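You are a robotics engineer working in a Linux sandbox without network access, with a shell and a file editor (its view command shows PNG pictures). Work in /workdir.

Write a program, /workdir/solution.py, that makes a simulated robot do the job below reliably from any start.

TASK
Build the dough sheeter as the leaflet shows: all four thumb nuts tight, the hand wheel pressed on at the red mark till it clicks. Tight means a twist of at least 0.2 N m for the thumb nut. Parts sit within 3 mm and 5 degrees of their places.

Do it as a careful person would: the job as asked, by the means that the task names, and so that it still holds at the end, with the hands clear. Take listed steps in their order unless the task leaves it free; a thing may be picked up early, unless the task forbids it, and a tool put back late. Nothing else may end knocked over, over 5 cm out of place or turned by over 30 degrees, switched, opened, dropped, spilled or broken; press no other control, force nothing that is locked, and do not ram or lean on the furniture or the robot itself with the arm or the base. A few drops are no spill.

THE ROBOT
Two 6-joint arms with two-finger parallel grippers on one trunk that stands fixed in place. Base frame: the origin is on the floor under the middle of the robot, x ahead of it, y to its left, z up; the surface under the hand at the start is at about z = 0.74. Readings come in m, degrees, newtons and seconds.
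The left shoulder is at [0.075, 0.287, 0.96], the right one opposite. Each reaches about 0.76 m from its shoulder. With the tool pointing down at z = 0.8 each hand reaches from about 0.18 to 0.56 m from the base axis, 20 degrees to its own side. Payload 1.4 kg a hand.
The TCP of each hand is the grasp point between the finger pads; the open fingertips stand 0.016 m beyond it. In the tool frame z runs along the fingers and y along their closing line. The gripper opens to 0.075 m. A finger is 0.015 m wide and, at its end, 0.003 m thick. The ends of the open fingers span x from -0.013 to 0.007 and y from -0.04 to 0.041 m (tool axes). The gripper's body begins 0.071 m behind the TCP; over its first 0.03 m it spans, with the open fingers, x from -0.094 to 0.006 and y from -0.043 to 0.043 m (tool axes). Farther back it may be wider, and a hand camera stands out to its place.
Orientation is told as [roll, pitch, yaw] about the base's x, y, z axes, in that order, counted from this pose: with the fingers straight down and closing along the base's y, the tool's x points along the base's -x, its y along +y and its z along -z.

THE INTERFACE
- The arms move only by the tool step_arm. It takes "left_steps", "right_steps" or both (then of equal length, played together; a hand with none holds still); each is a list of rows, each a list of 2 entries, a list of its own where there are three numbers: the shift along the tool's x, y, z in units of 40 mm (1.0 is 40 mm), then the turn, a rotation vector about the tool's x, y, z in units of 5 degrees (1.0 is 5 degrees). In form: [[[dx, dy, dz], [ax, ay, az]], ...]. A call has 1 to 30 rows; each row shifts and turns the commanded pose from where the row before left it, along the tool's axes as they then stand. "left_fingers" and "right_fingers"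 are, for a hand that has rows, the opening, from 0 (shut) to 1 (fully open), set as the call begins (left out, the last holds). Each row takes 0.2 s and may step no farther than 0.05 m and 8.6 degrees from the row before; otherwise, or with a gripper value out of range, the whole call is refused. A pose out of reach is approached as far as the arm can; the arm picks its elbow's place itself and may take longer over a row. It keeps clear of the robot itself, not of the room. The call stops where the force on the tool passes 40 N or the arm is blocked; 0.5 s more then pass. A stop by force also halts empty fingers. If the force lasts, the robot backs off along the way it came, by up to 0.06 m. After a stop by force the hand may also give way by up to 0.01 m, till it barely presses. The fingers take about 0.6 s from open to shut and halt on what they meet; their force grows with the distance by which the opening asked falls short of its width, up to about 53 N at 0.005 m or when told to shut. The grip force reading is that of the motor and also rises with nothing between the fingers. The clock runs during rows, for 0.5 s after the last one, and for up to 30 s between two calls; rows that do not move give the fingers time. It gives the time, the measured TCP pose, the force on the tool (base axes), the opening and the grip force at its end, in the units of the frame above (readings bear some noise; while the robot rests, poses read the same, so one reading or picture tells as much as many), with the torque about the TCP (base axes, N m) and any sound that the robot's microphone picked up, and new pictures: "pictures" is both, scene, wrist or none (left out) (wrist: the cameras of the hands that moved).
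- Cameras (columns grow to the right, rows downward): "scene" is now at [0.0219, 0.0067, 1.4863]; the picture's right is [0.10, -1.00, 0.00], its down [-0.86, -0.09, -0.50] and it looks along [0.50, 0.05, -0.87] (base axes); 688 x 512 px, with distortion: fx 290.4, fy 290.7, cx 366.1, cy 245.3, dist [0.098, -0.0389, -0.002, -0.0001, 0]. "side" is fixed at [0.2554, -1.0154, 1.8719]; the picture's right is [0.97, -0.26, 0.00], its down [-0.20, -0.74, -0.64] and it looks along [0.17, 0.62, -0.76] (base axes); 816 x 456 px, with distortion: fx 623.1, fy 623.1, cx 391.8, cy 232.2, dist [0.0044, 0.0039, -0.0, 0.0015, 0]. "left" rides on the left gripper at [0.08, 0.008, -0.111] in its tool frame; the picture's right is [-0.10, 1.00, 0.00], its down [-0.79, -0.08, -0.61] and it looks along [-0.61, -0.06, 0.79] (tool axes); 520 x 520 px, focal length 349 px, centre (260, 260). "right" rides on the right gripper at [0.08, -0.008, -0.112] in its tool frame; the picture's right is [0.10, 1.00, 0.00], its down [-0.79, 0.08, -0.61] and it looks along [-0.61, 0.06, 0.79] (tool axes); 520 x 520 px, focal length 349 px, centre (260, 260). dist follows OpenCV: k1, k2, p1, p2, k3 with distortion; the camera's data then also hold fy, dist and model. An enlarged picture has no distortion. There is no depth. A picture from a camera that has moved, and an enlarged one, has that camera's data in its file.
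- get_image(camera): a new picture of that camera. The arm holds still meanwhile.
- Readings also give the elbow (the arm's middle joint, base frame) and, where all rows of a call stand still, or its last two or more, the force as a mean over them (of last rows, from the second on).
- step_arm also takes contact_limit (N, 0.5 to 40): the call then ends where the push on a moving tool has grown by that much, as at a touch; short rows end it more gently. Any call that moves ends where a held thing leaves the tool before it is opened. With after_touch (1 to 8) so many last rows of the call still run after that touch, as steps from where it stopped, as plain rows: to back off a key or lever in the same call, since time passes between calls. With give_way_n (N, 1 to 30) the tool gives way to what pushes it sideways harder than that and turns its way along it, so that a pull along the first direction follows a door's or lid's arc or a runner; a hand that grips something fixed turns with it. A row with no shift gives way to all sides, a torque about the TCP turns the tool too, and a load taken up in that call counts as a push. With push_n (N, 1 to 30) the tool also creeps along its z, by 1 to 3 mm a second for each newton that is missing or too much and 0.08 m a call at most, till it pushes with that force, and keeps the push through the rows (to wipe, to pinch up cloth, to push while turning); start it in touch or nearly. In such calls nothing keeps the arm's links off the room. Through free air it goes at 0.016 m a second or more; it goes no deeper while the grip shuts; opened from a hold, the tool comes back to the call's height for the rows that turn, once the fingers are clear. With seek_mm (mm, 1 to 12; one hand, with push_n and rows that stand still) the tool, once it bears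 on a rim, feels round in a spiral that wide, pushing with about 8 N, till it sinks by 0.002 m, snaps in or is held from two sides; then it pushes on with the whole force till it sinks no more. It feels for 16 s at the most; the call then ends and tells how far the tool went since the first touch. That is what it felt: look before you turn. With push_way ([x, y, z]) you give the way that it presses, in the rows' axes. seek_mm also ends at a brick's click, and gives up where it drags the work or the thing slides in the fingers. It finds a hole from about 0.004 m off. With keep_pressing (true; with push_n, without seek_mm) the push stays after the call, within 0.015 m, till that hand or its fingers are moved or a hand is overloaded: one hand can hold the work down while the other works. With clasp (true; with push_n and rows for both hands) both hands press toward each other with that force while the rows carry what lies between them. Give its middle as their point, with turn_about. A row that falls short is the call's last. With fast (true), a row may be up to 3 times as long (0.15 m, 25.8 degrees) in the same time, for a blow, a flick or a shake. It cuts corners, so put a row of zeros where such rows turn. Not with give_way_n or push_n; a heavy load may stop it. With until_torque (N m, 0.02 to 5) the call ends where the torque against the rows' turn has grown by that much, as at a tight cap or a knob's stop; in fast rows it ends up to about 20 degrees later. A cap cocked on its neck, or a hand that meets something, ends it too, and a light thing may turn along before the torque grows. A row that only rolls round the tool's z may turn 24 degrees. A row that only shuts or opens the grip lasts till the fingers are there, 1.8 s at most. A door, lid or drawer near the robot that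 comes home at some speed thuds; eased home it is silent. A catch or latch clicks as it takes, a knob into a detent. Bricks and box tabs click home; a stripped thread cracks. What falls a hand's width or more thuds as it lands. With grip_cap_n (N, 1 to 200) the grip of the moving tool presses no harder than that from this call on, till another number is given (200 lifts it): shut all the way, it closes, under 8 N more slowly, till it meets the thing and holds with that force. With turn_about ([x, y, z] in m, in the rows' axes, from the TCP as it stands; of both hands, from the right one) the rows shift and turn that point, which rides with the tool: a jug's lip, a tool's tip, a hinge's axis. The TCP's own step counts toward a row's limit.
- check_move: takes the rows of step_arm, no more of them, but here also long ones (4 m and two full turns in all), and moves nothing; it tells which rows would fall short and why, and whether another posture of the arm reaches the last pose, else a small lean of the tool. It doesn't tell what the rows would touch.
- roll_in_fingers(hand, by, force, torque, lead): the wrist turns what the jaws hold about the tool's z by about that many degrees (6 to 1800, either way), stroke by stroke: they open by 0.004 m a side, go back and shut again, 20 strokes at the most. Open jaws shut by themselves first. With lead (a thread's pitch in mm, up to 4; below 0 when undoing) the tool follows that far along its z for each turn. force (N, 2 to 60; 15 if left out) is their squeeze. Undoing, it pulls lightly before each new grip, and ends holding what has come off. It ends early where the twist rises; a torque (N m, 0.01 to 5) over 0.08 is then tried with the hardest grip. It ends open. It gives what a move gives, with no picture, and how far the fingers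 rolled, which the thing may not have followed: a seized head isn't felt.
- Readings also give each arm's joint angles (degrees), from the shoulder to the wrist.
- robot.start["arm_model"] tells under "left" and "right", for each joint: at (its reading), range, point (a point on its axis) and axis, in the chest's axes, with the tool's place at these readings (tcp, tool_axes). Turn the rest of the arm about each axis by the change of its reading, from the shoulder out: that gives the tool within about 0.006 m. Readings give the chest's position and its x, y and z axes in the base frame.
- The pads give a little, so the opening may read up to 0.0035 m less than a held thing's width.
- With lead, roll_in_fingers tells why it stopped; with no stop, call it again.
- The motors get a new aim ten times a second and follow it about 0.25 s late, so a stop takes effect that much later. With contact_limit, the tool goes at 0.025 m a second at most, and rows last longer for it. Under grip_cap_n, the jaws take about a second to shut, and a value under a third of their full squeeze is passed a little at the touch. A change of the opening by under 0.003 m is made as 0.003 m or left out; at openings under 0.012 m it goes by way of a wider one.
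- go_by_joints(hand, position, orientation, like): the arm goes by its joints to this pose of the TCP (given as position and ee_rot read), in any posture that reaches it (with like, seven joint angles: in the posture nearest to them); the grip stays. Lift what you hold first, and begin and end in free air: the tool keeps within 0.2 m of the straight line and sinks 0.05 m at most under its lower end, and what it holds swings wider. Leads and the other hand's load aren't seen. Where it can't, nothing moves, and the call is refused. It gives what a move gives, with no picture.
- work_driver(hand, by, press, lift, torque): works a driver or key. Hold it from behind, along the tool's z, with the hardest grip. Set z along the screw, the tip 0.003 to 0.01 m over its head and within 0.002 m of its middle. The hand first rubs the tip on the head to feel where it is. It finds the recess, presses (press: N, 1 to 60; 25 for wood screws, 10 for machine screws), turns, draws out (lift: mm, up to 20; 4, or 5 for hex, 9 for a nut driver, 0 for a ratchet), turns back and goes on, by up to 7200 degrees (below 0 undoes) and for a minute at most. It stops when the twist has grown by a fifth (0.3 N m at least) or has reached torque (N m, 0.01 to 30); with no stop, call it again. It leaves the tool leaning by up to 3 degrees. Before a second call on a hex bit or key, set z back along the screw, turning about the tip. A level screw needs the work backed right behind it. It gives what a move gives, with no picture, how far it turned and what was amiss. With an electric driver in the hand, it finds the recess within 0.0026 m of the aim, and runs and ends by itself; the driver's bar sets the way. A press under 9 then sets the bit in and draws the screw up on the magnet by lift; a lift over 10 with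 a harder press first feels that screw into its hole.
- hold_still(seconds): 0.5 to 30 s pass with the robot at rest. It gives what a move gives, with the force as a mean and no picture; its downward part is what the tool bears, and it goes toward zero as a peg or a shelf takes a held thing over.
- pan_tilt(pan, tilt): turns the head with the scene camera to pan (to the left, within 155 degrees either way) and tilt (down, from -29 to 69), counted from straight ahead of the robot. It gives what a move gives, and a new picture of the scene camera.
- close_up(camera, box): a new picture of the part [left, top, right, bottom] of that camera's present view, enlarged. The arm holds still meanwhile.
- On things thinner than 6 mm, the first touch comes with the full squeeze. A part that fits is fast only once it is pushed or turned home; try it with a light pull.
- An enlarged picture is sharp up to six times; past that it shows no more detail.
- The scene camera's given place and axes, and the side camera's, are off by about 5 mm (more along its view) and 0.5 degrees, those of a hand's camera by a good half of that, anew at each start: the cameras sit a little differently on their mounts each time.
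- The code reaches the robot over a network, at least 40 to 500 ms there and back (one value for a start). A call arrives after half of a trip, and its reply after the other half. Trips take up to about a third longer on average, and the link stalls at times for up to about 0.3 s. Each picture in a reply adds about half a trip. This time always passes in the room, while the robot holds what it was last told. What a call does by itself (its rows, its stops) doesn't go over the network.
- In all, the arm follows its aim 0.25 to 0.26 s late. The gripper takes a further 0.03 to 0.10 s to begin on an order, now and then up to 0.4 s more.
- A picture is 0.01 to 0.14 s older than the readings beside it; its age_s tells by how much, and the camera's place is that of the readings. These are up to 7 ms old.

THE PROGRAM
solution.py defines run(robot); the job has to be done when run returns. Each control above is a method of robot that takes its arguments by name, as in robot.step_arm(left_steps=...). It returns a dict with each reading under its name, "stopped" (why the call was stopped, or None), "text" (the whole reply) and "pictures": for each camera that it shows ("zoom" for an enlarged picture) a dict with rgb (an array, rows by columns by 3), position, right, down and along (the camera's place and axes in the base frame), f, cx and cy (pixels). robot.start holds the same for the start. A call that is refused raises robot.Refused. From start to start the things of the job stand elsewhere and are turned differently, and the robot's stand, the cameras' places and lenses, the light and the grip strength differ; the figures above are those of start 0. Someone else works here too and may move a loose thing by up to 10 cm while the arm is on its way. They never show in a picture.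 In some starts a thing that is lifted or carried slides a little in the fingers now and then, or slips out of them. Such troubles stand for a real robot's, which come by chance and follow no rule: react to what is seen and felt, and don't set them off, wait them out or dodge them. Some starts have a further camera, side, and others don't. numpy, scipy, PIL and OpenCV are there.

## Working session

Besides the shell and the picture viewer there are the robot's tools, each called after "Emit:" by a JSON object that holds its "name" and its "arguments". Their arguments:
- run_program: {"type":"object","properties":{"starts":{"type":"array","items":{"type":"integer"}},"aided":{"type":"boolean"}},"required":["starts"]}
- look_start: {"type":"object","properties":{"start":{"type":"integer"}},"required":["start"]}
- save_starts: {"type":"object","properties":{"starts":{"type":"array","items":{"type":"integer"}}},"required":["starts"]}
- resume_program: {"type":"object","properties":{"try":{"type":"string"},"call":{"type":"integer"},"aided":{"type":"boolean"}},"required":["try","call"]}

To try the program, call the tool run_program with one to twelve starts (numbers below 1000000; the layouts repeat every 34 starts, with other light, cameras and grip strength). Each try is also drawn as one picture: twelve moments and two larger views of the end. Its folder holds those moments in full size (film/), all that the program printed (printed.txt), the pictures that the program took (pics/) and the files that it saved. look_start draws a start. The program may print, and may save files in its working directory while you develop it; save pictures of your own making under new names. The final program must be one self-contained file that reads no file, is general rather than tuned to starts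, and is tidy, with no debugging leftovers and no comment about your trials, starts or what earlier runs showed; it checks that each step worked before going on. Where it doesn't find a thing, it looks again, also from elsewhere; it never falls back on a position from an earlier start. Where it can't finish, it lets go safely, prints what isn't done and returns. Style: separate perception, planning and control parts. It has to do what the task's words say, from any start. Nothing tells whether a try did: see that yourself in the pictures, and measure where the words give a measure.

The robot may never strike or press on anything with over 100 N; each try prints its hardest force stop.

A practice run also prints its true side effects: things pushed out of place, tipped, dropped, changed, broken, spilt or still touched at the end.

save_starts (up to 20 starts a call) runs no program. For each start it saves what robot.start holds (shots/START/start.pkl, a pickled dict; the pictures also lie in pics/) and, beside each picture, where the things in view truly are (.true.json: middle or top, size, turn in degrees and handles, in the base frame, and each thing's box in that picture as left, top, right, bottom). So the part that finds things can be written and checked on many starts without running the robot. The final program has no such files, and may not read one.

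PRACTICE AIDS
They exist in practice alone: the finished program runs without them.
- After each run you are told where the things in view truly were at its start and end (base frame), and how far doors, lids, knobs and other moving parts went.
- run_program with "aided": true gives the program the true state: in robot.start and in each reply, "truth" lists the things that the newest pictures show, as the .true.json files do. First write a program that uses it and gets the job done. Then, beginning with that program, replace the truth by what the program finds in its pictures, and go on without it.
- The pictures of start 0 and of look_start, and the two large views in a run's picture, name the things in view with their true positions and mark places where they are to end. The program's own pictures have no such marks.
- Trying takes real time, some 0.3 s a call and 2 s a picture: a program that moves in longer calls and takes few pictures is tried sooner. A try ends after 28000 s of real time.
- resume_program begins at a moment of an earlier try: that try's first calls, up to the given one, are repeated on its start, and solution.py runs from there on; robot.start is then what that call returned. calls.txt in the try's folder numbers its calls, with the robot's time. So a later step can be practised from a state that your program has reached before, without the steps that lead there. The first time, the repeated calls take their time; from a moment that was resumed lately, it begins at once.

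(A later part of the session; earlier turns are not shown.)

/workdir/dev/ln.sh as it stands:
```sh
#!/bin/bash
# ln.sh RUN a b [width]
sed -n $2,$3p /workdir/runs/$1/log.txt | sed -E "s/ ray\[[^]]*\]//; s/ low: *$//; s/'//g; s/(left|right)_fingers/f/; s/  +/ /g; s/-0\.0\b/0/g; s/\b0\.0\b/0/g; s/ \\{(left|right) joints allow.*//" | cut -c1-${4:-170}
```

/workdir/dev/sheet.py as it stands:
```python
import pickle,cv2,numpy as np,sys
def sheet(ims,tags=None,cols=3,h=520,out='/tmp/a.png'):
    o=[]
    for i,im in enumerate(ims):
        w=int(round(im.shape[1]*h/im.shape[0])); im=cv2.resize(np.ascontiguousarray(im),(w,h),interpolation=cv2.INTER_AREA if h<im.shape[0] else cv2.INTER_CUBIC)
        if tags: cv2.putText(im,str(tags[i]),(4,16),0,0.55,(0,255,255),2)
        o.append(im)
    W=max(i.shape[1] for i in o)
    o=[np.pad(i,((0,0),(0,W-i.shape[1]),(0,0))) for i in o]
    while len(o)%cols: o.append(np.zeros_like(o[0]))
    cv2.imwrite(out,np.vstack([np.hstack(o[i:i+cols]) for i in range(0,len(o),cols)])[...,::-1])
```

```bash
cd /workdir/dev; cat ov.py; python3 - <<'E'
import cv2,numpy as np
ims=[cv2.imread(p) for p in ['/workdir/runs/033_start5/ov/193.jpg','/workdir/runs/033_start5/ov/194.jpg','/workdir/runs/033_start5/ov/h194.jpg','/workdir/runs/033_start10/ov/145.jpg']]
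ims=[cv2.resize(i,(760,760*i.shape[0]//i.shape[1])) for i in ims]
ims=[np.pad(i,((0,760-i.shape[0]),(0,0),(0,0))) for i in ims]
cv2.imwrite('/tmp/a.png',np.vstack([np.hstack(ims[:2]),np.hstack(ims[2:])]))
E
```

```text
import sys,cv2,glob
from sheet import sheet
d=sorted(glob.glob('/workdir/runs/'+sys.argv[1]+'*'))[0]; a=sys.argv[2:]
ims=[cv2.imread(f'{d}/ov/{int(k):03d}.jpg')[:800,120:920,::-1] if k.isdigit() else cv2.imread(f'{d}/{k}')[...,::-1] for k in a]
sheet(ims,a,min(len(a),3) if len(a)!=4 else 2,{1:800,2:700,4:560}.get(len(a),480))
```

View /tmp/a.png

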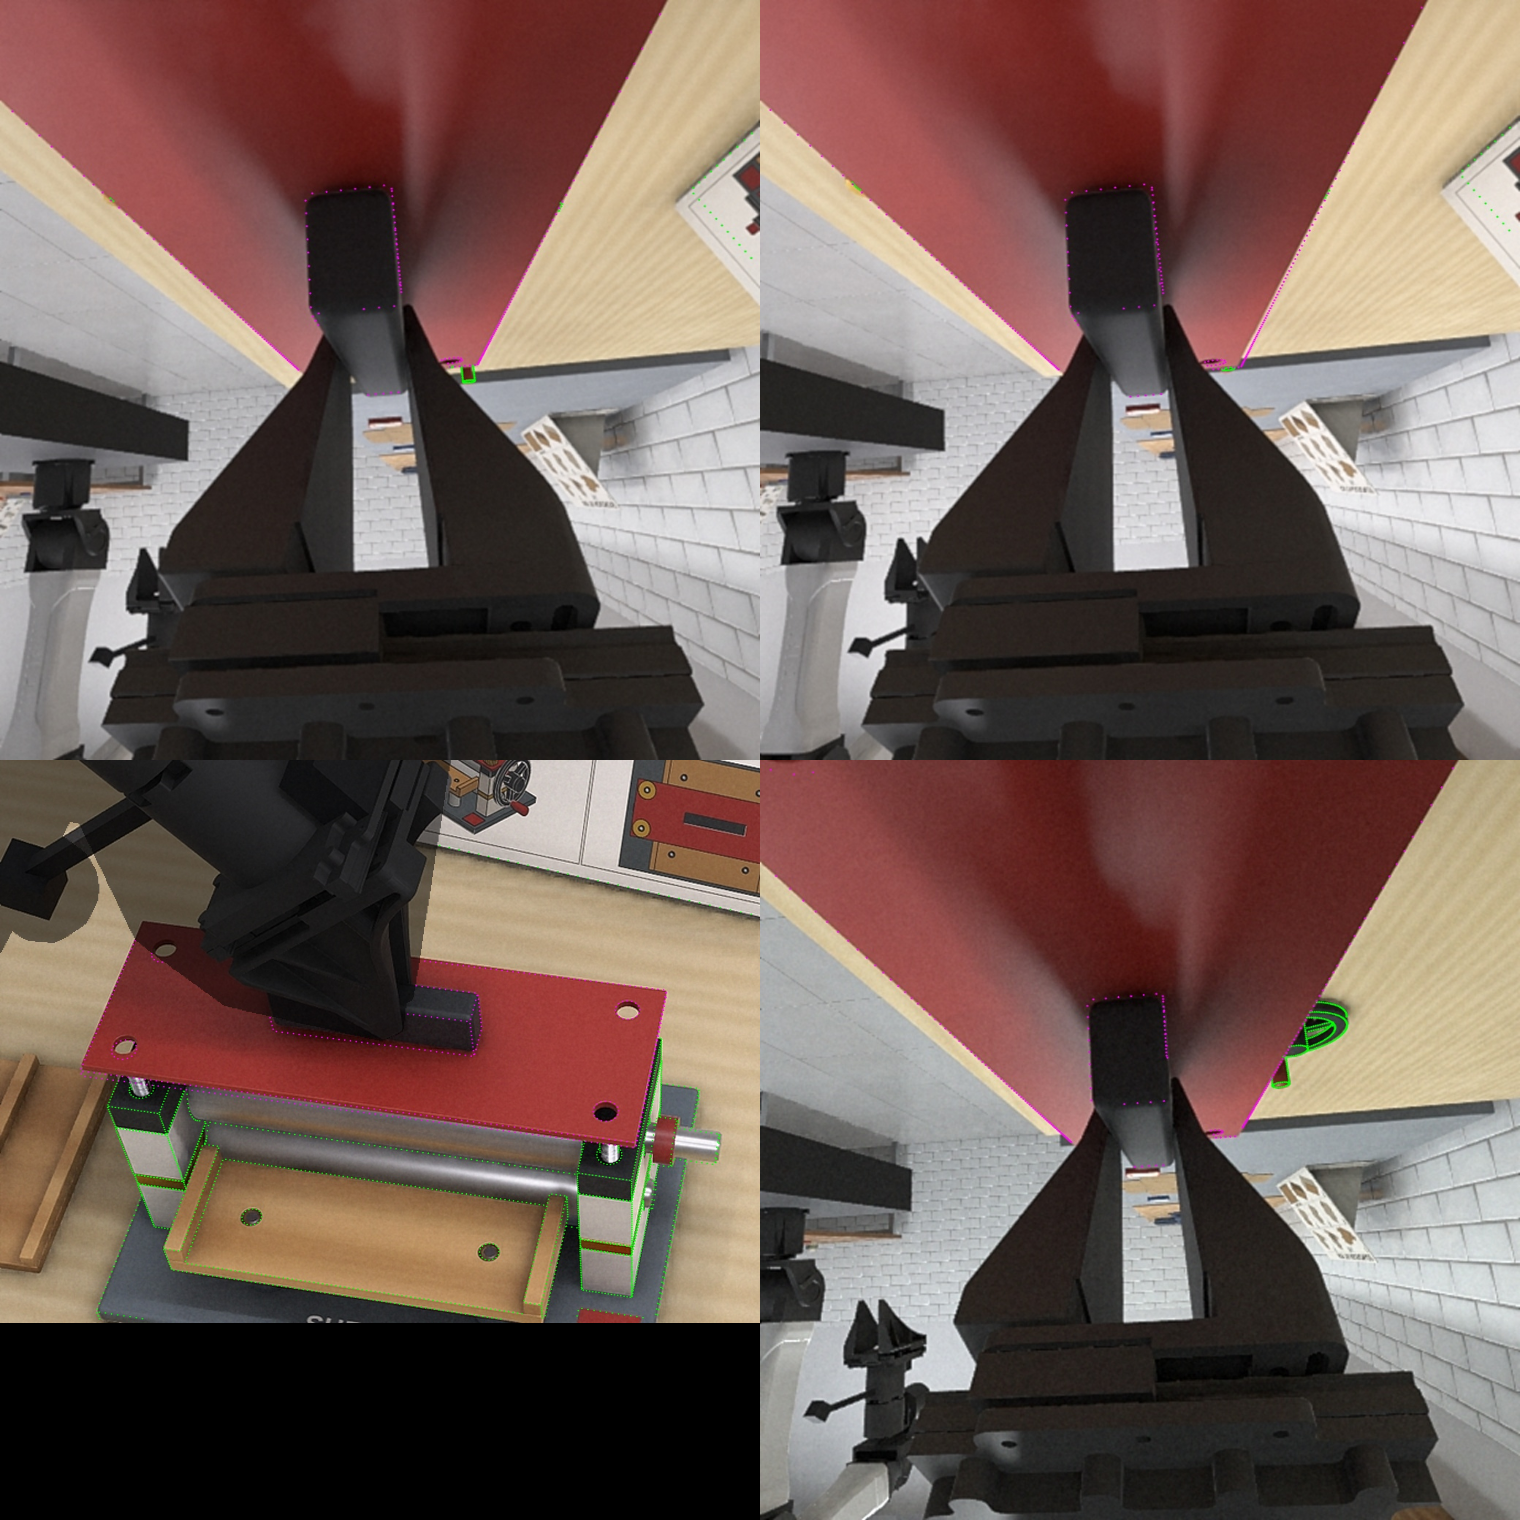

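```bash
cd /workdir; grep -n "look" runs/033_start5/log.txt | sed -n 1,36p | cut -c1-200 | sed 's/ray\[[^]]*\]//'; echo; dev/ln.sh 033_start10 880 939 200
```

```text
11:  look1 l ok1 tool[3.3 5.8 10.6][0.7 -6.3 1.2] B0.89 low: 
12:  look2 l ok1 tool[-0.1 -0.2 -0.7][-0.0 -0.1 0.1] B0.90 low: lea0.41
13:  look3 l ok1 tool[0.1 -0.9 -1.0][-0.2 -0.0 -0.2] B0.88 low: 
16:  look4 l ok1 tool[-5.1 1.5 -0.9][0.3 0.2 0.0] focus0.87[0.4 0.2 0.0][-0.0 0.0 -0.2] EST-TRUE[0.7 3.9 0.0]  B0.00 low: 
20:  look5 l ok0 tool[0.0 0.0 0.0][0.0 0.0 0.0] focus0.00[0.0 0.0 0.0][0.0 0.0 0.0] EST-TRUE[-51.3 29.9 0.0]  B0.00 low: blo0.00
35:  look6 l ok1 tool[-1.5 0.3 -1.1][0.3 0.0 -0.1] EST-TRUE[-51.3 29.9 0.0]  last-1.00 B0.00 low: 
43:  look7 l ok1 tool[0.2 0.7 -0.2][0.1 -0.0 0.1] focus0.85[0.0 -0.3 -0.0][-0.0 0.0 0.1] EST-TRUE[-0.3 3.0 -0.0]  B0.00 low: 
46:  look8 l ok1 tool[-0.9 0.7 0.2][0.0 0.0 0.0] focus0.78[0.0 -0.0 -0.0][-0.0 -0.0 0.0] EST-TRUE[-0.2 2.9 -0.0]  B0.00 low: 
52:  look9 l ok1 tool[-0.2 0.3 -0.8][0.1 0.0 0.0] grip0.86[-2.4 0.2 0.1][-0.2 -0.3 -0.2] EST-TRUE[0.5 1.3 0.9]  B0.00 low: 
56:  look10 l ok1 tool[-0.7 -0.3 0.3][-0.0 -0.0 -0.1] grip0.84[0.5 -0.1 -0.6][-0.1 0.5 0.2] EST-TRUE[3.3 2.8 0.7]  tilt1 B0.86 low: lea0.49
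59:  look11 l ok1 tool[-0.2 -0.3 0.0][-0.0 -0.0 -0.0] grip0.86[0.0 0.0 -0.0][-0.0 0.0 -0.0] EST-TRUE[2.8 2.7 1.0]  tilt1 B0.88 low: 
62:  look12 l ok1 tool[0.1 0.3 -0.1][0.0 -0.0 0.0] grip0.83[0.0 0.0 -0.1][0.0 0.0 -0.0] EST-TRUE[2.8 2.2 0.5]  tilt1 B0.83 low: 
65:  look13 l ok1 tool[-0.5 -0.1 -0.2][-0.0 0.0 -0.0] grip0.80[0.0 0.1 -0.3][0.0 -0.1 -0.1] EST-TRUE[3.1 2.7 0.5]  B0.86 low: lea0.47
68:  look14 l ok1 tool[-0.2 -0.1 0.2][0.0 -0.0 -0.0] grip0.81[0.1 0.2 -0.3][-0.1 -0.1 -0.2] EST-TRUE[2.8 3.7 0.5]  B0.87 low: 
73:  look15 l ok1 tool[-0.2 -0.3 -0.5][-0.0 0.1 -0.0] EST-TRUE[2.4 3.0 0.0]  last0.91 B0.88 low: 
81:  look16 r ok1 tool[-1.7 4.7 -0.8][0.2 1.9 3.4] EST-TRUE[2.4 3.0 0.0]  last-1.00 B0.88 low: 
82:  look17 r ok1 tool[-1.5 -2.1 -0.1][-0.2 0.3 -0.1] EST-TRUE[2.4 3.0 0.0]  last0.82 B0.85 low: 
83:  look18 r ok1 tool[-1.8 1.4 -0.4][0.2 0.4 0.3] EST-TRUE[2.4 3.0 0.0]  last-1.00 B0.00 low: 
86:  look19 r ok1 tool[0.8 0.8 0.7][-0.1 0.1 -0.1] focus0.91[-0.2 0.1 -0.0][-0.0 -0.0 0.0] EST-TRUE[-0.8 3.9 -0.0]  B0.00 low: 
89:  look20 r ok1 tool[0.5 0.5 -0.0][-0.0 -0.0 -0.0] focus0.88[0.2 -0.1 0.0][-0.0 -0.0 0.1] EST-TRUE[-0.7 3.7 -0.0]  B0.00 low: whe0.48
95:  look21 r ok1 tool[-0.7 1.0 -0.1][-0.0 0.1 0.3] grip0.89[-1.2 -0.2 1.0][0.4 -0.1 0.6] EST-TRUE[-0.2 4.0 0.1]  tilt1 B0.00 low: lea0.47
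98:  look22 r ok1 tool[1.0 -2.0 -1.6][-0.3 0.2 -0.1] grip0.80[0.1 -0.2 -0.2][0.2 -0.0 -0.5] EST-TRUE[1.7 3.0 0.6]  tilt1 B0.76 low: 
105:  look23 r ok1 tool[0.0 -0.4 -0.7][-0.1 0.1 -0.0] grip0.83[0.0 -0.0 -0.1][-0.0 0.0 -0.0] EST-TRUE[2.1 2.6 0.7]  B0.77 low: 
108:  look24 r ok1 tool[-0.2 0.3 -0.0][0.0 -0.0 0.1] grip0.84[0.0 -0.0 -0.0][-0.0 0.0 0.0] EST-TRUE[2.2 2.3 0.1]  B0.80 low: 
111:  look25 r ok1 tool[-0.1 0.5 0.2][0.0 -0.0 0.1] grip0.86[-0.1 -0.0 0.2][0.0 0.1 0.0] EST-TRUE[3.0 2.6 0.4]  B0.81 low: 
114:  look26 r ok1 tool[-0.4 0.4 -0.1][-0.0 -0.0 0.1] grip0.74[-0.0 0.0 0.0][0.0 0.0 0.0] EST-TRUE[2.4 2.0 -0.4]  B0.82 low: 
117:  look27 r ok1 tool[0.5 -1.1 -0.4][-0.1 0.0 -0.1] grip0.82[0.0 -0.1 -0.2][0.0 -0.1 -0.0] EST-TRUE[2.1 3.6 0.5]  B0.84 low: 
122:  look28 r ok1 tool[0.2 -0.4 -0.6][-0.1 0.0 -0.0] EST-TRUE[1.7 3.1 0.0]  last0.85 B0.84 low: 
129:  look29 l ok1 tool[-0.3 0.6 0.2][0.2 0.1 -0.0] focus0.87[-0.4 0.0 -0.0][0.0 0.0 -0.2] EST-TRUE[4.3 3.3 -0.0]  tilt90 B0.88 low: lea0.37
132:  look30 l ok1 tool[-0.3 0.0 0.4][0.0 0.0 0.1] focus0.82[0.2 -0.5 -0.1][-0.0 -0.0 -0.0] EST-TRUE[4.5 2.8 -0.1]  tilt90 B0.42 low: lea0.27
142:  look31 l ok1 tool[-0.6 -0.3 -1.4][-0.0 0.2 0.1] grip0.79[-0.7 -0.0 -0.9][-0.0 -0.1 -0.1] EST-TRUE[3.6 3.3 0.4]  tilt92 B0.88 low: lea0.14
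145:  look32 l ok1 tool[-0.1 -0.8 0.2][0.0 -0.1 0.0] grip0.77[0.2 0.1 0.1][-0.0 -0.1 0.0] EST-TRUE[3.2 2.2 0.9]  tilt91 B0.88 low: 
148:  look33 l ok1 tool[-0.7 -0.5 -0.1][0.0 -0.0 -0.0] grip0.69[-1.1 0.1 0.8][0.0 -0.1 0.0] EST-TRUE[2.8 1.2 0.1]  tilt91 B0.86 low: lea0.45 blo0.43
151:  look34 l ok1 tool[-0.0 -0.5 -0.0][-0.0 -0.0 -0.0] grip0.69[-0.1 -0.1 -0.4][-0.0 0.2 -0.1] EST-TRUE[2.8 0.4 0.8]  tilt90 B0.90 low: lea0.44
154:  look35 l ok1 tool[-0.2 -0.1 -0.2][0.0 0.0 0.0] grip0.74[0.3 -0.1 0.0][0.0 0.1 0.1] EST-TRUE[2.3 0.6 0.5]  tilt90 B0.88 low: lea0.47
157:  look36 l ok1 tool[0.4 0.4 0.0][-0.0 -0.1 0.1] grip0.76[-0.0 -0.0 -0.1][-0.0 -0.1 -0.0] EST-TRUE[2.6 -0.7 -0.3]  tilt90 B0.67 low: 

 #608 946s(4) l n7 [524.9 57.6 879.3] [-2.4 -29.4 31.2] F [-2 2 -0] T [0.04 -0.07 0.00] w35.7 g0 fast=True f=36.0 
 #609 949s(5) l n7 [527.1 60.7 882.1] [-0.1 -34.4 -89.8] F [-4 -0 -2] T [-0.02 -0.05 0.07] w25.8 g6 fast=True f=24.4 
 #610 951s(2) l n7 [525.1 57.2 878.1] [-2.2 -29.6 31.2] F [3 -1 1] T [0.00 0.00 -0.02] w35.7 g0 fast=True f=36.0 
 MOVED thumb nut [526 57 864] -> [526 57 861] yaw -14.0 -134.0 tilt 0
 #611 953s(8) l n7 [527.1 61.1 880.3] [0.1 -34.6 -89.9] F [-3 -2 -3] T [-0.05 0.11 0.03] w25.6 g11 fast=True f=24.4 
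 #612 956s(5) l n7 [524.8 57.3 878.4] [-2.5 -29.5 31.2] F [-2 1 0] T [-0.06 0.03 -0.02] w35.7 g0 fast=True f=36.0 
 #613 958s(6) l n7 [527.0 60.9 881.5] [0.2 -34.5 -89.6] F [-1 -2 -2] T [0.01 0.11 0.04] w25.6 g12 fast=True f=24.4 
 #614 960s(2) l n7 [525.5 58.1 878.3] [-2.1 -29.5 31.3] F [3 -2 0] T [0.03 0.01 0.02] w35.7 g0 fast=True f=36.0 
 #615 962s(8) l n7 [527.1 61.1 880.1] [0.1 -34.5 -89.9] F [-2 -2 -3] T [0.01 0.02 0.05] w25.8 g7 fast=True f=24.4 
 #616 965s(4) l n7 [524.8 57.3 877.3] [-2.1 -29.5 30.9] F [-3 1 -1] T [-0.03 0.02 -0.03] w35.7 g0 fast=True f=36.0 
 #617 967s(6) l n7 [527.0 59.9 881.2] [0.3 -35.2 -90.2] F [-2 -2 -2] T [-0.01 0.09 0.06] w25.6 g11 fast=True f=24.4 
 #618 969s(3) l n7 [525.0 57.9 877.6] [-2.3 -29.7 30.9] F [-1 -0 0] T [-0.01 0.00 -0.02] w35.7 g0 fast=True f=36.0 
 #619 971s(7) l n7 [527.1 60.7 880.5] [0 -35.0 -89.9] F [-2 -1 -1] T [-0.04 0.06 0.05] w25.6 g12 fast=True f=24.4 
 #620 974s(6) l n7 [525.9 58.5 876.8] [-2.4 -29.4 31.4] F [-2 2 -0] T [0.02 0.01 -0.02] w35.7 g0 fast=True f=36.0 
 #621 976s(9) l n7 [527.2 61.0 880.4] [0.4 -34.9 -89.7] F [-3 -1 -2] T [-0.01 0.01 0.13] w26.0 g8 fast=True f=24.4 
 #622 979s(7) l n7 [525.2 58.2 877.2] [-2.2 -29.7 31.1] F [-2 3 -0] T [-0.05 -0.02 -0.03] w35.9 g0 fast=True f=36.0 
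 #623 981s(8) l n7 [531.5 55.3 884.5] [-2.2 -35.5 -40.6] F [0 -1 -0] T [0.00 -0.02 0.00] w23.9 g0 fast=True f=24.4 stopped in row 5 (left hand): the held thing left the tool; the commanded pose is now
SETBACK in screw_down stopped in row 5 (left hand): the held thing left the tool; the commanded pose is now the measured one
WITHDRAW
 #624 983s(2) l n7 [530.6 55.7 932.4] [-2.3 -35.1 -40.6] F [-1 0 0] T [0.01 0.01 0.02] w23.9 g0 
 glide [0 0 50.0][0 0 0] left [1.0 -0.3 2.1][-0.2 -0.4 0.1]
 #625 989s(4) l n26 [69.4 498.4 1003.6] [-0.1 -1.3 87.1] F [0 1 0] T [-0.01 0.03 -0.03] w23.9 g0 
SURVEY 
WORLD missing {} [(lea, l, [781 260 745]), (bas, l, [562 167 740]), (whe, l, [684 -142 740]), (nut, l, [435 120 740]), (nut, l, [393 174 740]), (cra, l, [501 406 740])]
SCREW_DOWN nut[534 62 853] thumb nut 2
 #634 998s(7) l n30 [529.5 75.1 903.5] [-1.0 -33.3 -87.0] F [-1 -0 0] T [0.03 -0.03 0.01] w35.9 g0 f=36.0 
 #635 999s(1) l n1 [527.2 64.2 901.0] [-0.6 -33.5 -89.1] F [-3 2 0] T [-0.01 0.03 -0.05] w35.9 g0 f=36.0 
 look182 l ok1 tool[1.1 1.8 0.2][0.1 -0.1 0.3] EST-TRUE[8.1 4.7 0.5] last0.90 B0.87
 #637 1004s(6) l n23 [520.2 53.7 897.9] [-1.4 -29.1 30.4] F [-2 2 -1] T [0.00 0.02 -0.02] w35.9 g0 f=36.0 
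 look183 l ok1 tool[-0.4 -0.3 -0.4][0 0.1 -0.1] EST-TRUE[8.1 4.7 0.5] last0.84 B0.91 low: bas0.42 pla0.26
 #639 1006s(2) l n6 [524.0 54.5 871.8] [-1.7 -29.4 30.7] F [2 -2 0] T [0.02 0.01 0.02] w35.9 g0 
 glide [3.1 1.7 -25.3][0 -0.3 0.4] left [-0.7 0.8 0.8][0.1 0 0.3]
 look184 l ok1 tool[-0.4 -1.0 -0.7][0 0 -0.1] EST-TRUE[8.1 4.7 0.5] last0.89 B0.90 low: bas0.47
 #641 1007s(1) l n1 [523.4 56.1 872.2] [-1.6 -29.2 31.1] F [0 -1 0] T [0.00 -0.03 0.03] w35.9 g0 
 glide [-0.3 1.8 1.6][0.1 0 0.4] left [0.3 0.2 1.1][0.1 -0.2 -0.1]
 #642 1010s(8) l n7 [525.6 65.6 875.7] [-0.6 -33.2 -88.3] F [-3 1 0] T [0.03 0.05 0.10] w26.5 g13 fast=True f=24.4 
 #643 1012s(3) l n7 [523.9 56.4 873.1] [-1.9 -29.5 31.3] F [-1 2 0] T [-0.03 -0.02 0.00] w36.3 g0 fast=True f=36.0 
 #644 1014s(7) l n7 [525.8 65.7 875.7] [-0.5 -33.3 -88.2] F [-4 2 -1] T [0.02 -0.05 0.10] w26.5 g14 fast=True f=24.4 
 #645 1016s(4) l n7 [523.6 57.0 872.4] [-2.0 -29.3 31.3] F [2 -2 1] T [0.02 0.03 -0.03] w36.3 g0 fast=True f=36.0 
 #646 1019s(9) l n7 [525.8 63.0 875.9] [-0.3 -33.8 -88.9] F [-3 1 -0] T [-0.06 -0.07 0.00] w26.2 g13 fast=True f=24.4 
 #647 1021s(3) l n7 [524.0 57.3 872.4] [-1.8 -29.3 31.4] F [-2 2 -1] T [0.00 0.01 0.00] w36.3 g0 fast=True f=36.0 
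 #648 1023s(7) l n7 [525.3 65.2 875.6] [-0.7 -33.4 -88.3] F [-2 0 -1] T [0.06 -0.06 0.13] w26.5 g14 fast=True f=24.4 
 #649 1025s(3) l n7 [523.2 57.7 873.1] [-1.8 -29.3 31.1] F [-2 1 0] T [-0.03 0.02 -0.01] w36.3 g0 fast=True f=36.0 
 #650 1026s(1) l n1 [523.7 54.9 872.8] [-1.9 -29.3 31.0] F [-1 1 0] T [0.01 -0.01 0.03] w36.3 g0 
 glide [0.4 -1.8 -0.6][0.1 0 -0.1] left [-0.1 1.0 -0.4][0.2 0.1 0.1]
 #651 1027s(1) l n1 [524.1 56.3 871.9] [-1.6 -29.4 31.2] F [0 -1 -0] T [-0.03 0.01 -0.01] w36.3 g0 
 glide [-0.1 1.0 -0.4][0.2 0.1 0.1] left [-0.5 -0.4 0.5][-0.1 0 -0.2]
 #652 1028s(3) l n1 [524.1 55.7 871.5] [-1.5 -29.5 31.1] F [2 0 1] T [-0.03 0.03 -0.01] w25.8 g54 f=0 
 #653 1029s(4) l n3 [524.8 57.1 871.6] [-2.0 -30.1 28.3] F [0 -0 0] T [-0.15 -0.15 0.14] w25.8 g54 
 #654 1030s(5) l n3 [525.2 57.3 871.6] [-2.2 -30.5 23.3] F [-0 0 -0] T [-0.13 -0.05 0.17] w25.6 g54 
 #655 1031s(5) l n3 [525.8 57.3 871.9] [-2.2 -30.5 18.4] F [1 -1 2] T [-0.20 -0.18 0.12] w25.4 g54 
 #656 1032s(5) l n3 [526.4 57.5 872.1] [-2.8 -30.6 13.5] F [-1 0 0] T [-0.08 -0.17 0.14] w25.2 g54 
 #657 1034s(5) l n3 [526.5 57.7 872.3] [-2.9 -31.0 9.3] F [1 -2 1] T [-0.09 -0.05 0.24] w25.2 g54 
 #658 1035s(4) l n3 [527.2 58.3 872.5] [-3.1 -31.2 4.7] F [3 -3 1] T [0.26 0.09 0.55] w25.2 g54 
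 #659 1036s(4) l n3 [527.1 58.1 872.4] [-3.2 -31.4 0] F [2 -1 2] T [0.09 0.01 0.45] w25.2 g54 
 #660 1037s(2) l n1 [523.9 57.8 871.9] [-2.6 -30.5 -2.6] F [2 -2 1] T [0.04 0.03 0.04] w36.1 g0 f=36.0 
 #661 1039s(2) l n7 [523.9 58.1 919.9] [-2.3 -30.4 -3.1] F [-2 1 -0] T [-0.02 -0.06 -0.02] w36.1 g0 
 glide [0 0 50.0][0 0 0] left [0.1 -0.1 2.0][-0.3 -0.1 0.3]
 look185 l ok1 tool[-0.7 -0.8 -0.3][0 0.1 -0.1] EST-TRUE[8.1 4.7 0] last0.80 B0.87
CHECKPOINT 15 call 662
```

```bash
cd /workdir; dev/ln.sh 033_start10 836 880 170; echo ...; dev/ln.sh 033_start10 1066 1118 150 | awk 'NR<14 || NR%4==0 || NR>48'
```

```text
 look174 l ok1 tool[-0.2 0.2 -0.4][0.1 0 0] grip0.80[0.1 0 0][0 0.1 0] EST-TRUE[7.9 3.8 0.1] B0.84
 look175 l ok1 tool[0 0 0][0 0 0] grip0.81[0 0 0][0 0.1 0] EST-TRUE[7.9 3.8 0.1] B0.84
 look176 l ok1 tool[0 0 0][0 0 0] grip0.80[0 0 0][0 0.1 0] EST-TRUE[7.9 3.8 0.1] B0.84
 #574 880s(3) l n4 [524.6 57.8 881.3] [-2.2 -25.0 0.8] F [2 -1 1] T [-0.07 0.15 0.03] w25.2 g54 contact_limit=15 
 glide [0.2 0 -11.1][-0.2 -0.3 -0.2] left [-0.4 0.7 0][0 0.1 -0.2]
 look177 l ok1 tool[0.2 0.1 0.1][0 0 0] grip0.80[0 0 0][0 -0.1 0] EST-TRUE[8.8 4.2 0.2] B0.84
 #576 881s(2) l n1 [524.8 57.4 882.1] [-2.4 -25.3 0.8] F [-1 0 -1] T [0.04 -0.03 -0.02] w34.0 g0 f=33.7 
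 #577 883s(3) l n7 [525.6 58.0 933.2] [-2.5 -25.5 0.9] F [-2 0 -0] T [0.00 0.00 0.00] w34.0 g0 
 glide [0 0 50.0][0 0 0] left [-0.8 -0.4 -1.1][0.1 0.2 -0.1]
 look178 l ok1 tool[0.1 0.1 0.2][0 0 0] EST-TRUE[8.1 4.7 0] last0.78 B0.80 low: dri0.44
SCREW_DOWN nut[534 62 860] thumb nut 2
 #579 888s(4) l n19 [526.5 64.2 909.2] [-0.8 -33.3 -89.3] F [-1 1 -1] T [0.01 -0.01 0.00] w37.2 g0 f=36.0 
 look179 l ok1 tool[0.2 0.1 0.7][0 -0.1 0.1] EST-TRUE[8.1 4.7 0] last0.93 B0.88
 #581 893s(5) l n23 [522.9 57.1 904.3] [-1.8 -29.0 30.7] F [0 -1 1] T [0.04 0.02 -0.02] w37.2 g0 f=36.0 
 look180 l ok1 tool[0.1 1.0 -0.6][0.1 0.1 0.1] EST-TRUE[8.1 4.7 0] last0.88 B0.87 low: bas0.35 pla0.13
 #583 896s(2) l n6 [524.4 55.6 879.6] [-1.5 -29.5 31.0] F [0 0 -0] T [-0.01 0.02 0.03] w37.2 g0 
 glide [0.8 -1.6 -24.2][0.3 -0.3 0.3] left [-0.8 -0.1 0.4][-0.2 0.1 -0.1]
 look181 l ok1 tool[0.1 0.1 -0.1][0 0 0] EST-TRUE[8.1 4.7 0] last0.86 B0.90 low: bas0.38 pla0.17
 #585 897s(1) l n1 [522.7 55.3 877.6] [-1.3 -29.3 30.8] F [1 -1 1] T [0.06 0.01 0.01] w37.2 g0 
 glide [-0.9 -0.3 0.6][-0.2 0 -0.1] left [0.8 0 2.6][-0.2 -0.2 0]
 #586 897s(1) l n1 [523.4 55.3 880.6] [-1.7 -29.6 31.1] F [1 -0 -0] T [-0.02 -0.01 -0.02] w37.2 g0 
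 glide [0.8 0 2.6][-0.2 -0.2 0] left [0.1 0.1 -0.4][-0.1 0.2 -0.1]
 #587 900s(8) l n7 [526.6 62.5 884.1] [0.5 -33.8 -89.6] F [-2 1 -3] T [-0.01 0.09 0.03] w25.8 g10 fast=True f=24.4 
 #588 902s(3) l n7 [524.2 55.3 882.3] [-2.2 -29.7 31.0] F [-0 0 -1] T [0.04 0.02 0.00] w35.7 g0 fast=True f=36.0 
 #589 904s(8) l n7 [526.1 61.3 884.7] [0.3 -33.8 -89.5] F [-3 1 -1] T [-0.01 0.01 0.02] w25.8 g11 fast=True f=24.4 
 #590 906s(4) l n7 [523.8 55.1 881.4] [-2.1 -29.5 31.0] F [-2 2 -1] T [0.01 0.00 0.00] w35.7 g0 fast=True f=36.0 
 #591 908s(7) l n7 [526.5 61.6 884.3] [0.2 -33.8 -89.5] F [-3 0 -0] T [-0.02 0.00 0.03] w25.6 g12 fast=True f=24.4 
 #592 911s(3) l n7 [524.4 55.8 881.5] [-2.0 -29.6 31.1] F [-2 2 -0] T [-0.02 0.01 0.00] w35.7 g0 fast=True f=36.0 
 #593 913s(7) l n7 [527.0 61.7 884.5] [0 -34.0 -89.6] F [-3 -0 -1] T [0.02 0.02 0.03] w25.6 g11 fast=True f=24.4 
 #594 915s(3) l n7 [524.3 56.3 881.8] [-2.2 -29.5 31.2] F [-2 2 -0] T [-0.01 0.01 0.02] w35.7 g0 fast=True f=36.0 
 #595 917s(7) l n7 [526.7 61.6 884.3] [0 -34.2 -89.5] F [-3 0 -1] T [-0.01 0.07 0.06] w25.6 g12 fast=True f=24.4 
 #596 919s(4) l n7 [523.8 55.8 880.3] [-2.1 -29.5 31.0] F [3 -2 -0] T [-0.01 0.04 -0.01] w35.7 g0 fast=True f=36.0 
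 MOVED thumb nut [526 57 867] -> [526 57 864] yaw -14.0 -14.0 tilt 0
 #597 922s(7) l n7 [526.9 62.2 883.2] [0 -34.2 -89.8] F [-3 -0 -3] T [-0.02 -0.11 0.07] w25.6 g11 fast=True f=24.4 
 #598 924s(4) l n7 [524.7 55.4 880.9] [-2.2 -29.6 31.0] F [1 0 -1] T [0.01 0.03 -0.03] w35.7 g0 fast=True f=36.0 
 #599 926s(6) l n7 [526.9 61.5 881.7] [0 -34.3 -89.7] F [-4 0 -2] T [-0.08 -0.03 0.00] w25.6 g12 fast=True f=24.4 
 #600 929s(4) l n7 [524.4 56.6 880.6] [-2.0 -29.7 31.0] F [-4 2 -1] T [-0.01 0.01 -0.04] w35.7 g0 fast=True f=36.0 
 #601 931s(8) l n7 [526.9 60.9 883.1] [-0.1 -34.6 -89.7] F [-3 -1 -1] T [-0.03 0.01 0.06] w25.6 g11 fast=True f=24.4 
 #602 933s(3) l n7 [525.3 56.9 880.2] [-2.2 -29.5 31.3] F [2 -1 -0] T [0.04 -0.01 0.00] w35.7 g0 fast=True f=36.0 
 #603 935s(7) l n7 [526.8 61.4 881.7] [0.3 -34.4 -89.6] F [-2 -1 -3] T [0.01 0.12 0.07] w25.6 g11 fast=True f=24.4 
 #604 938s(3) l n7 [524.5 56.3 880.3] [-2.2 -29.8 31.1] F [-2 2 -0] T [-0.01 0.03 0.00] w35.7 g0 fast=True f=36.0 
 #605 940s(8) l n7 [527.1 61.4 882.9] [-0.1 -34.3 -89.7] F [-4 -0 -1] T [0.02 -0.07 0.07] w25.6 g12 fast=True f=24.4 
 #606 942s(3) l n7 [525.2 56.7 879.8] [-2.3 -29.7 31.0] F [-1 2 -1] T [-0.02 -0.02 -0.02] w35.7 g0 fast=True f=36.0 
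 #607 944s(8) l n7 [527.0 60.6 883.3] [0.3 -34.6 -89.6] F [3 -2 1] T [0.04 0.13 0.08] w25.6 g12 fast=True f=24.4 
 #608 946s(4) l n7 [524.9 57.6 879.3] [-2.4 -29.4 31.2] F [-2 2 -0] T [0.04 -0.07 0.00] w35.7 g0 fast=True f=36.0 
...
 #766 1199s(2) l n1 [526.0 267.1 891.4] [-1.7 -10.2 0.5] F [-0 -0 -1] T [-0.01 -0.01 -0.01] w25.6 g54 
 glide [1.0 0.1 1.2][0.1 -0.2 -0.1] left [-0.2 0.4 -0.3][0.1 0.3 0]
 look202 l ok1 tool[-0.1 0 -0.1][0 0 0] grip0.77[0 0 0][0 0 0] EST-TRUE[-47.3 4.3 20.3] B0.90
 #768 1201s(4) l n5 [526.2 267.4 880.1] [-1.7 -10.4 0.6] F [-0 -0 0] T [-0.03 -0.02 0.00] w25.6 g54 contact_limit=15 
 glide [-0.1 0.4 -12.3][0.1 0.3 0] left [-0.3 0.1 -1.0][0.1 0.5 -0.1]
 look203 l ok1 tool[0.1 -0.1 0.1][0 0 0] grip0.79[0 0 0][0 -0.1 0] EST-TRUE[-46.9 4.5 9.1] B0.93
 #770 1202s(3) l n1 [526.5 268.0 879.8] [-1.5 -10.1 0.5] F [-3 -1 -0] T [0.07 -0.01 0.01] w33.6 g0 f=34.1 
 #771 1205s(3) l n8 [527.3 268.0 930.6] [-1.5 -10.2 0.6] F [-2 -0 -1] T [0.02 0.02 -0.01] w33.6 g0 
 glide [0 0 50.0][0 0 0] left [-0.9 0 -0.9][0 0.1 -0.1]
 look204 l ok1 tool[0.4 -0.6 0][0 -0.1 -0.1] EST-TRUE[-47.5 4.7 8.0] last0.88 B0.88
SCREW_DOWN nut[535 272 860] thumb nut 4
 #773 1209s(5) l n18 [525.8 270.3 905.3] [0.6 -12.0 -99.4] F [-0 -0 1] T [0.01 -0.04 -0.02] w36.7 g0 f=36.0 
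 look205 l ok1 tool[0.3 0.5 0][0 -0.1 0.1] EST-TRUE[-47.5 4.7 8.0] last0.95 B0.86 low: bas0.48
 look206 l ok1 tool[-0.5 -0.8 -0.4][-0.1 0.1 -0.3] EST-TRUE[-47.5 4.7 8.0] last0.83 B0.81 low: gua0.45
 #780 1220s(1) l n1 [529.2 268.5 881.3] [-0.6 -8.4 81.2] F [-2 -1 -0] T [-0.01 0.01 0.01] w36.7 g0 
 #782 1223s(9) l n10 [526.4 269.9 878.0] [0.7 -13.0 -99.0] F [-2 1 1] T [-0.01 -0.03 0.03] w26.2 g9 fast=True f=24.4 
 #786 1234s(11) l n10 [526.5 269.6 878.0] [1.0 -12.9 -99.1] F [4 -0 1] T [-0.02 0.14 0.00] w25.8 g10 fast=True f=24.4 
 #790 1246s(11) l n10 [526.3 269.9 876.7] [0.5 -12.7 -98.9] F [-1 0 -0] T [0.03 0.02 0.00] w25.8 g11 fast=True f=24.4 
 #794 1257s(14) l n10 [527.0 270.5 876.0] [0.6 -12.6 -98.8] F [4 -0 0] T [0.07 0.14 0.00] w25.8 g12 fast=True f=24.4 
 #798 1268s(14) l n10 [526.5 270.2 874.8] [0.3 -12.6 -98.8] F [-2 0 -0] T [0.03 0.01 0.03] w25.8 g11 fast=True f=24.4 
 #802 1280s(13) l n10 [526.9 270.0 873.6] [0.1 -12.4 -98.8] F [-4 0 -0] T [0.01 -0.11 0.05] w25.8 g11 fast=True f=24.4 
 #806 1291s(12) l n10 [527.3 269.6 874.3] [0.4 -12.3 -98.6] F [2 -0 1] T [0.01 0.01 0.06] w25.8 g12 fast=True f=24.4 
 #807 1294s(7) l n10 [531.4 267.0 875.6] [-0.5 -8.1 80.8] F [-3 1 -0] T [0.00 0.02 0.00] w35.7 g0 fast=True f=36.0 
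 #808 1297s(13) l n10 [527.1 269.1 873.7] [0.2 -12.4 -98.3] F [0 -0 1] T [0.01 -0.02 0.07] w25.8 g12 fast=True f=24.4 
 #809 1300s(8) l n10 [531.5 267.4 874.9] [-0.6 -8.0 80.9] F [-3 0 0] T [0.00 0.01 -0.01] w35.7 g0 fast=True f=36.0 
 #810 1303s(12) l n10 [535.5 258.5 874.7] [-1.0 -15.3 -58.9] F [-0 -1 0] T [-0.02 0.04 0.02] w24.1 g0 fast=True f=24.4 stopped in row 9 (left hand): t
SETBACK in screw_down stopped in row 9 (left hand): the held thing left the tool; the commanded pose is now the measured one
```

```bash
cd /workdir/dev; cat > pic.py <<'E'
import cv2,numpy as np,sys
run=sys.argv[1]; W=int(sys.argv[2])
ims=[cv2.imread(f'/workdir/runs/{run}/ov/{k if k[0]=="h" else k.zfill(3)}.jpg') for k in sys.argv[3:]]
ims=[cv2.resize(i,(W,W*i.shape[0]//i.shape[1]),interpolation=cv2.INTER_AREA) for i in ims]
H=int(W*.78); ims=[np.pad(i,((0,max(0,H-i.shape[0])),(0,0),(0,0)))[:H] for i in ims]
if len(ims)%2: ims.append(0*ims[0])
cv2.imwrite('/tmp/a.png',np.vstack([np.hstack(ims[k:k+2]) for k in range(0,len(ims),2)]))
E
python3 pic.py 033_start5 760 34 h034 149 h149
```

```text
(no output)
```

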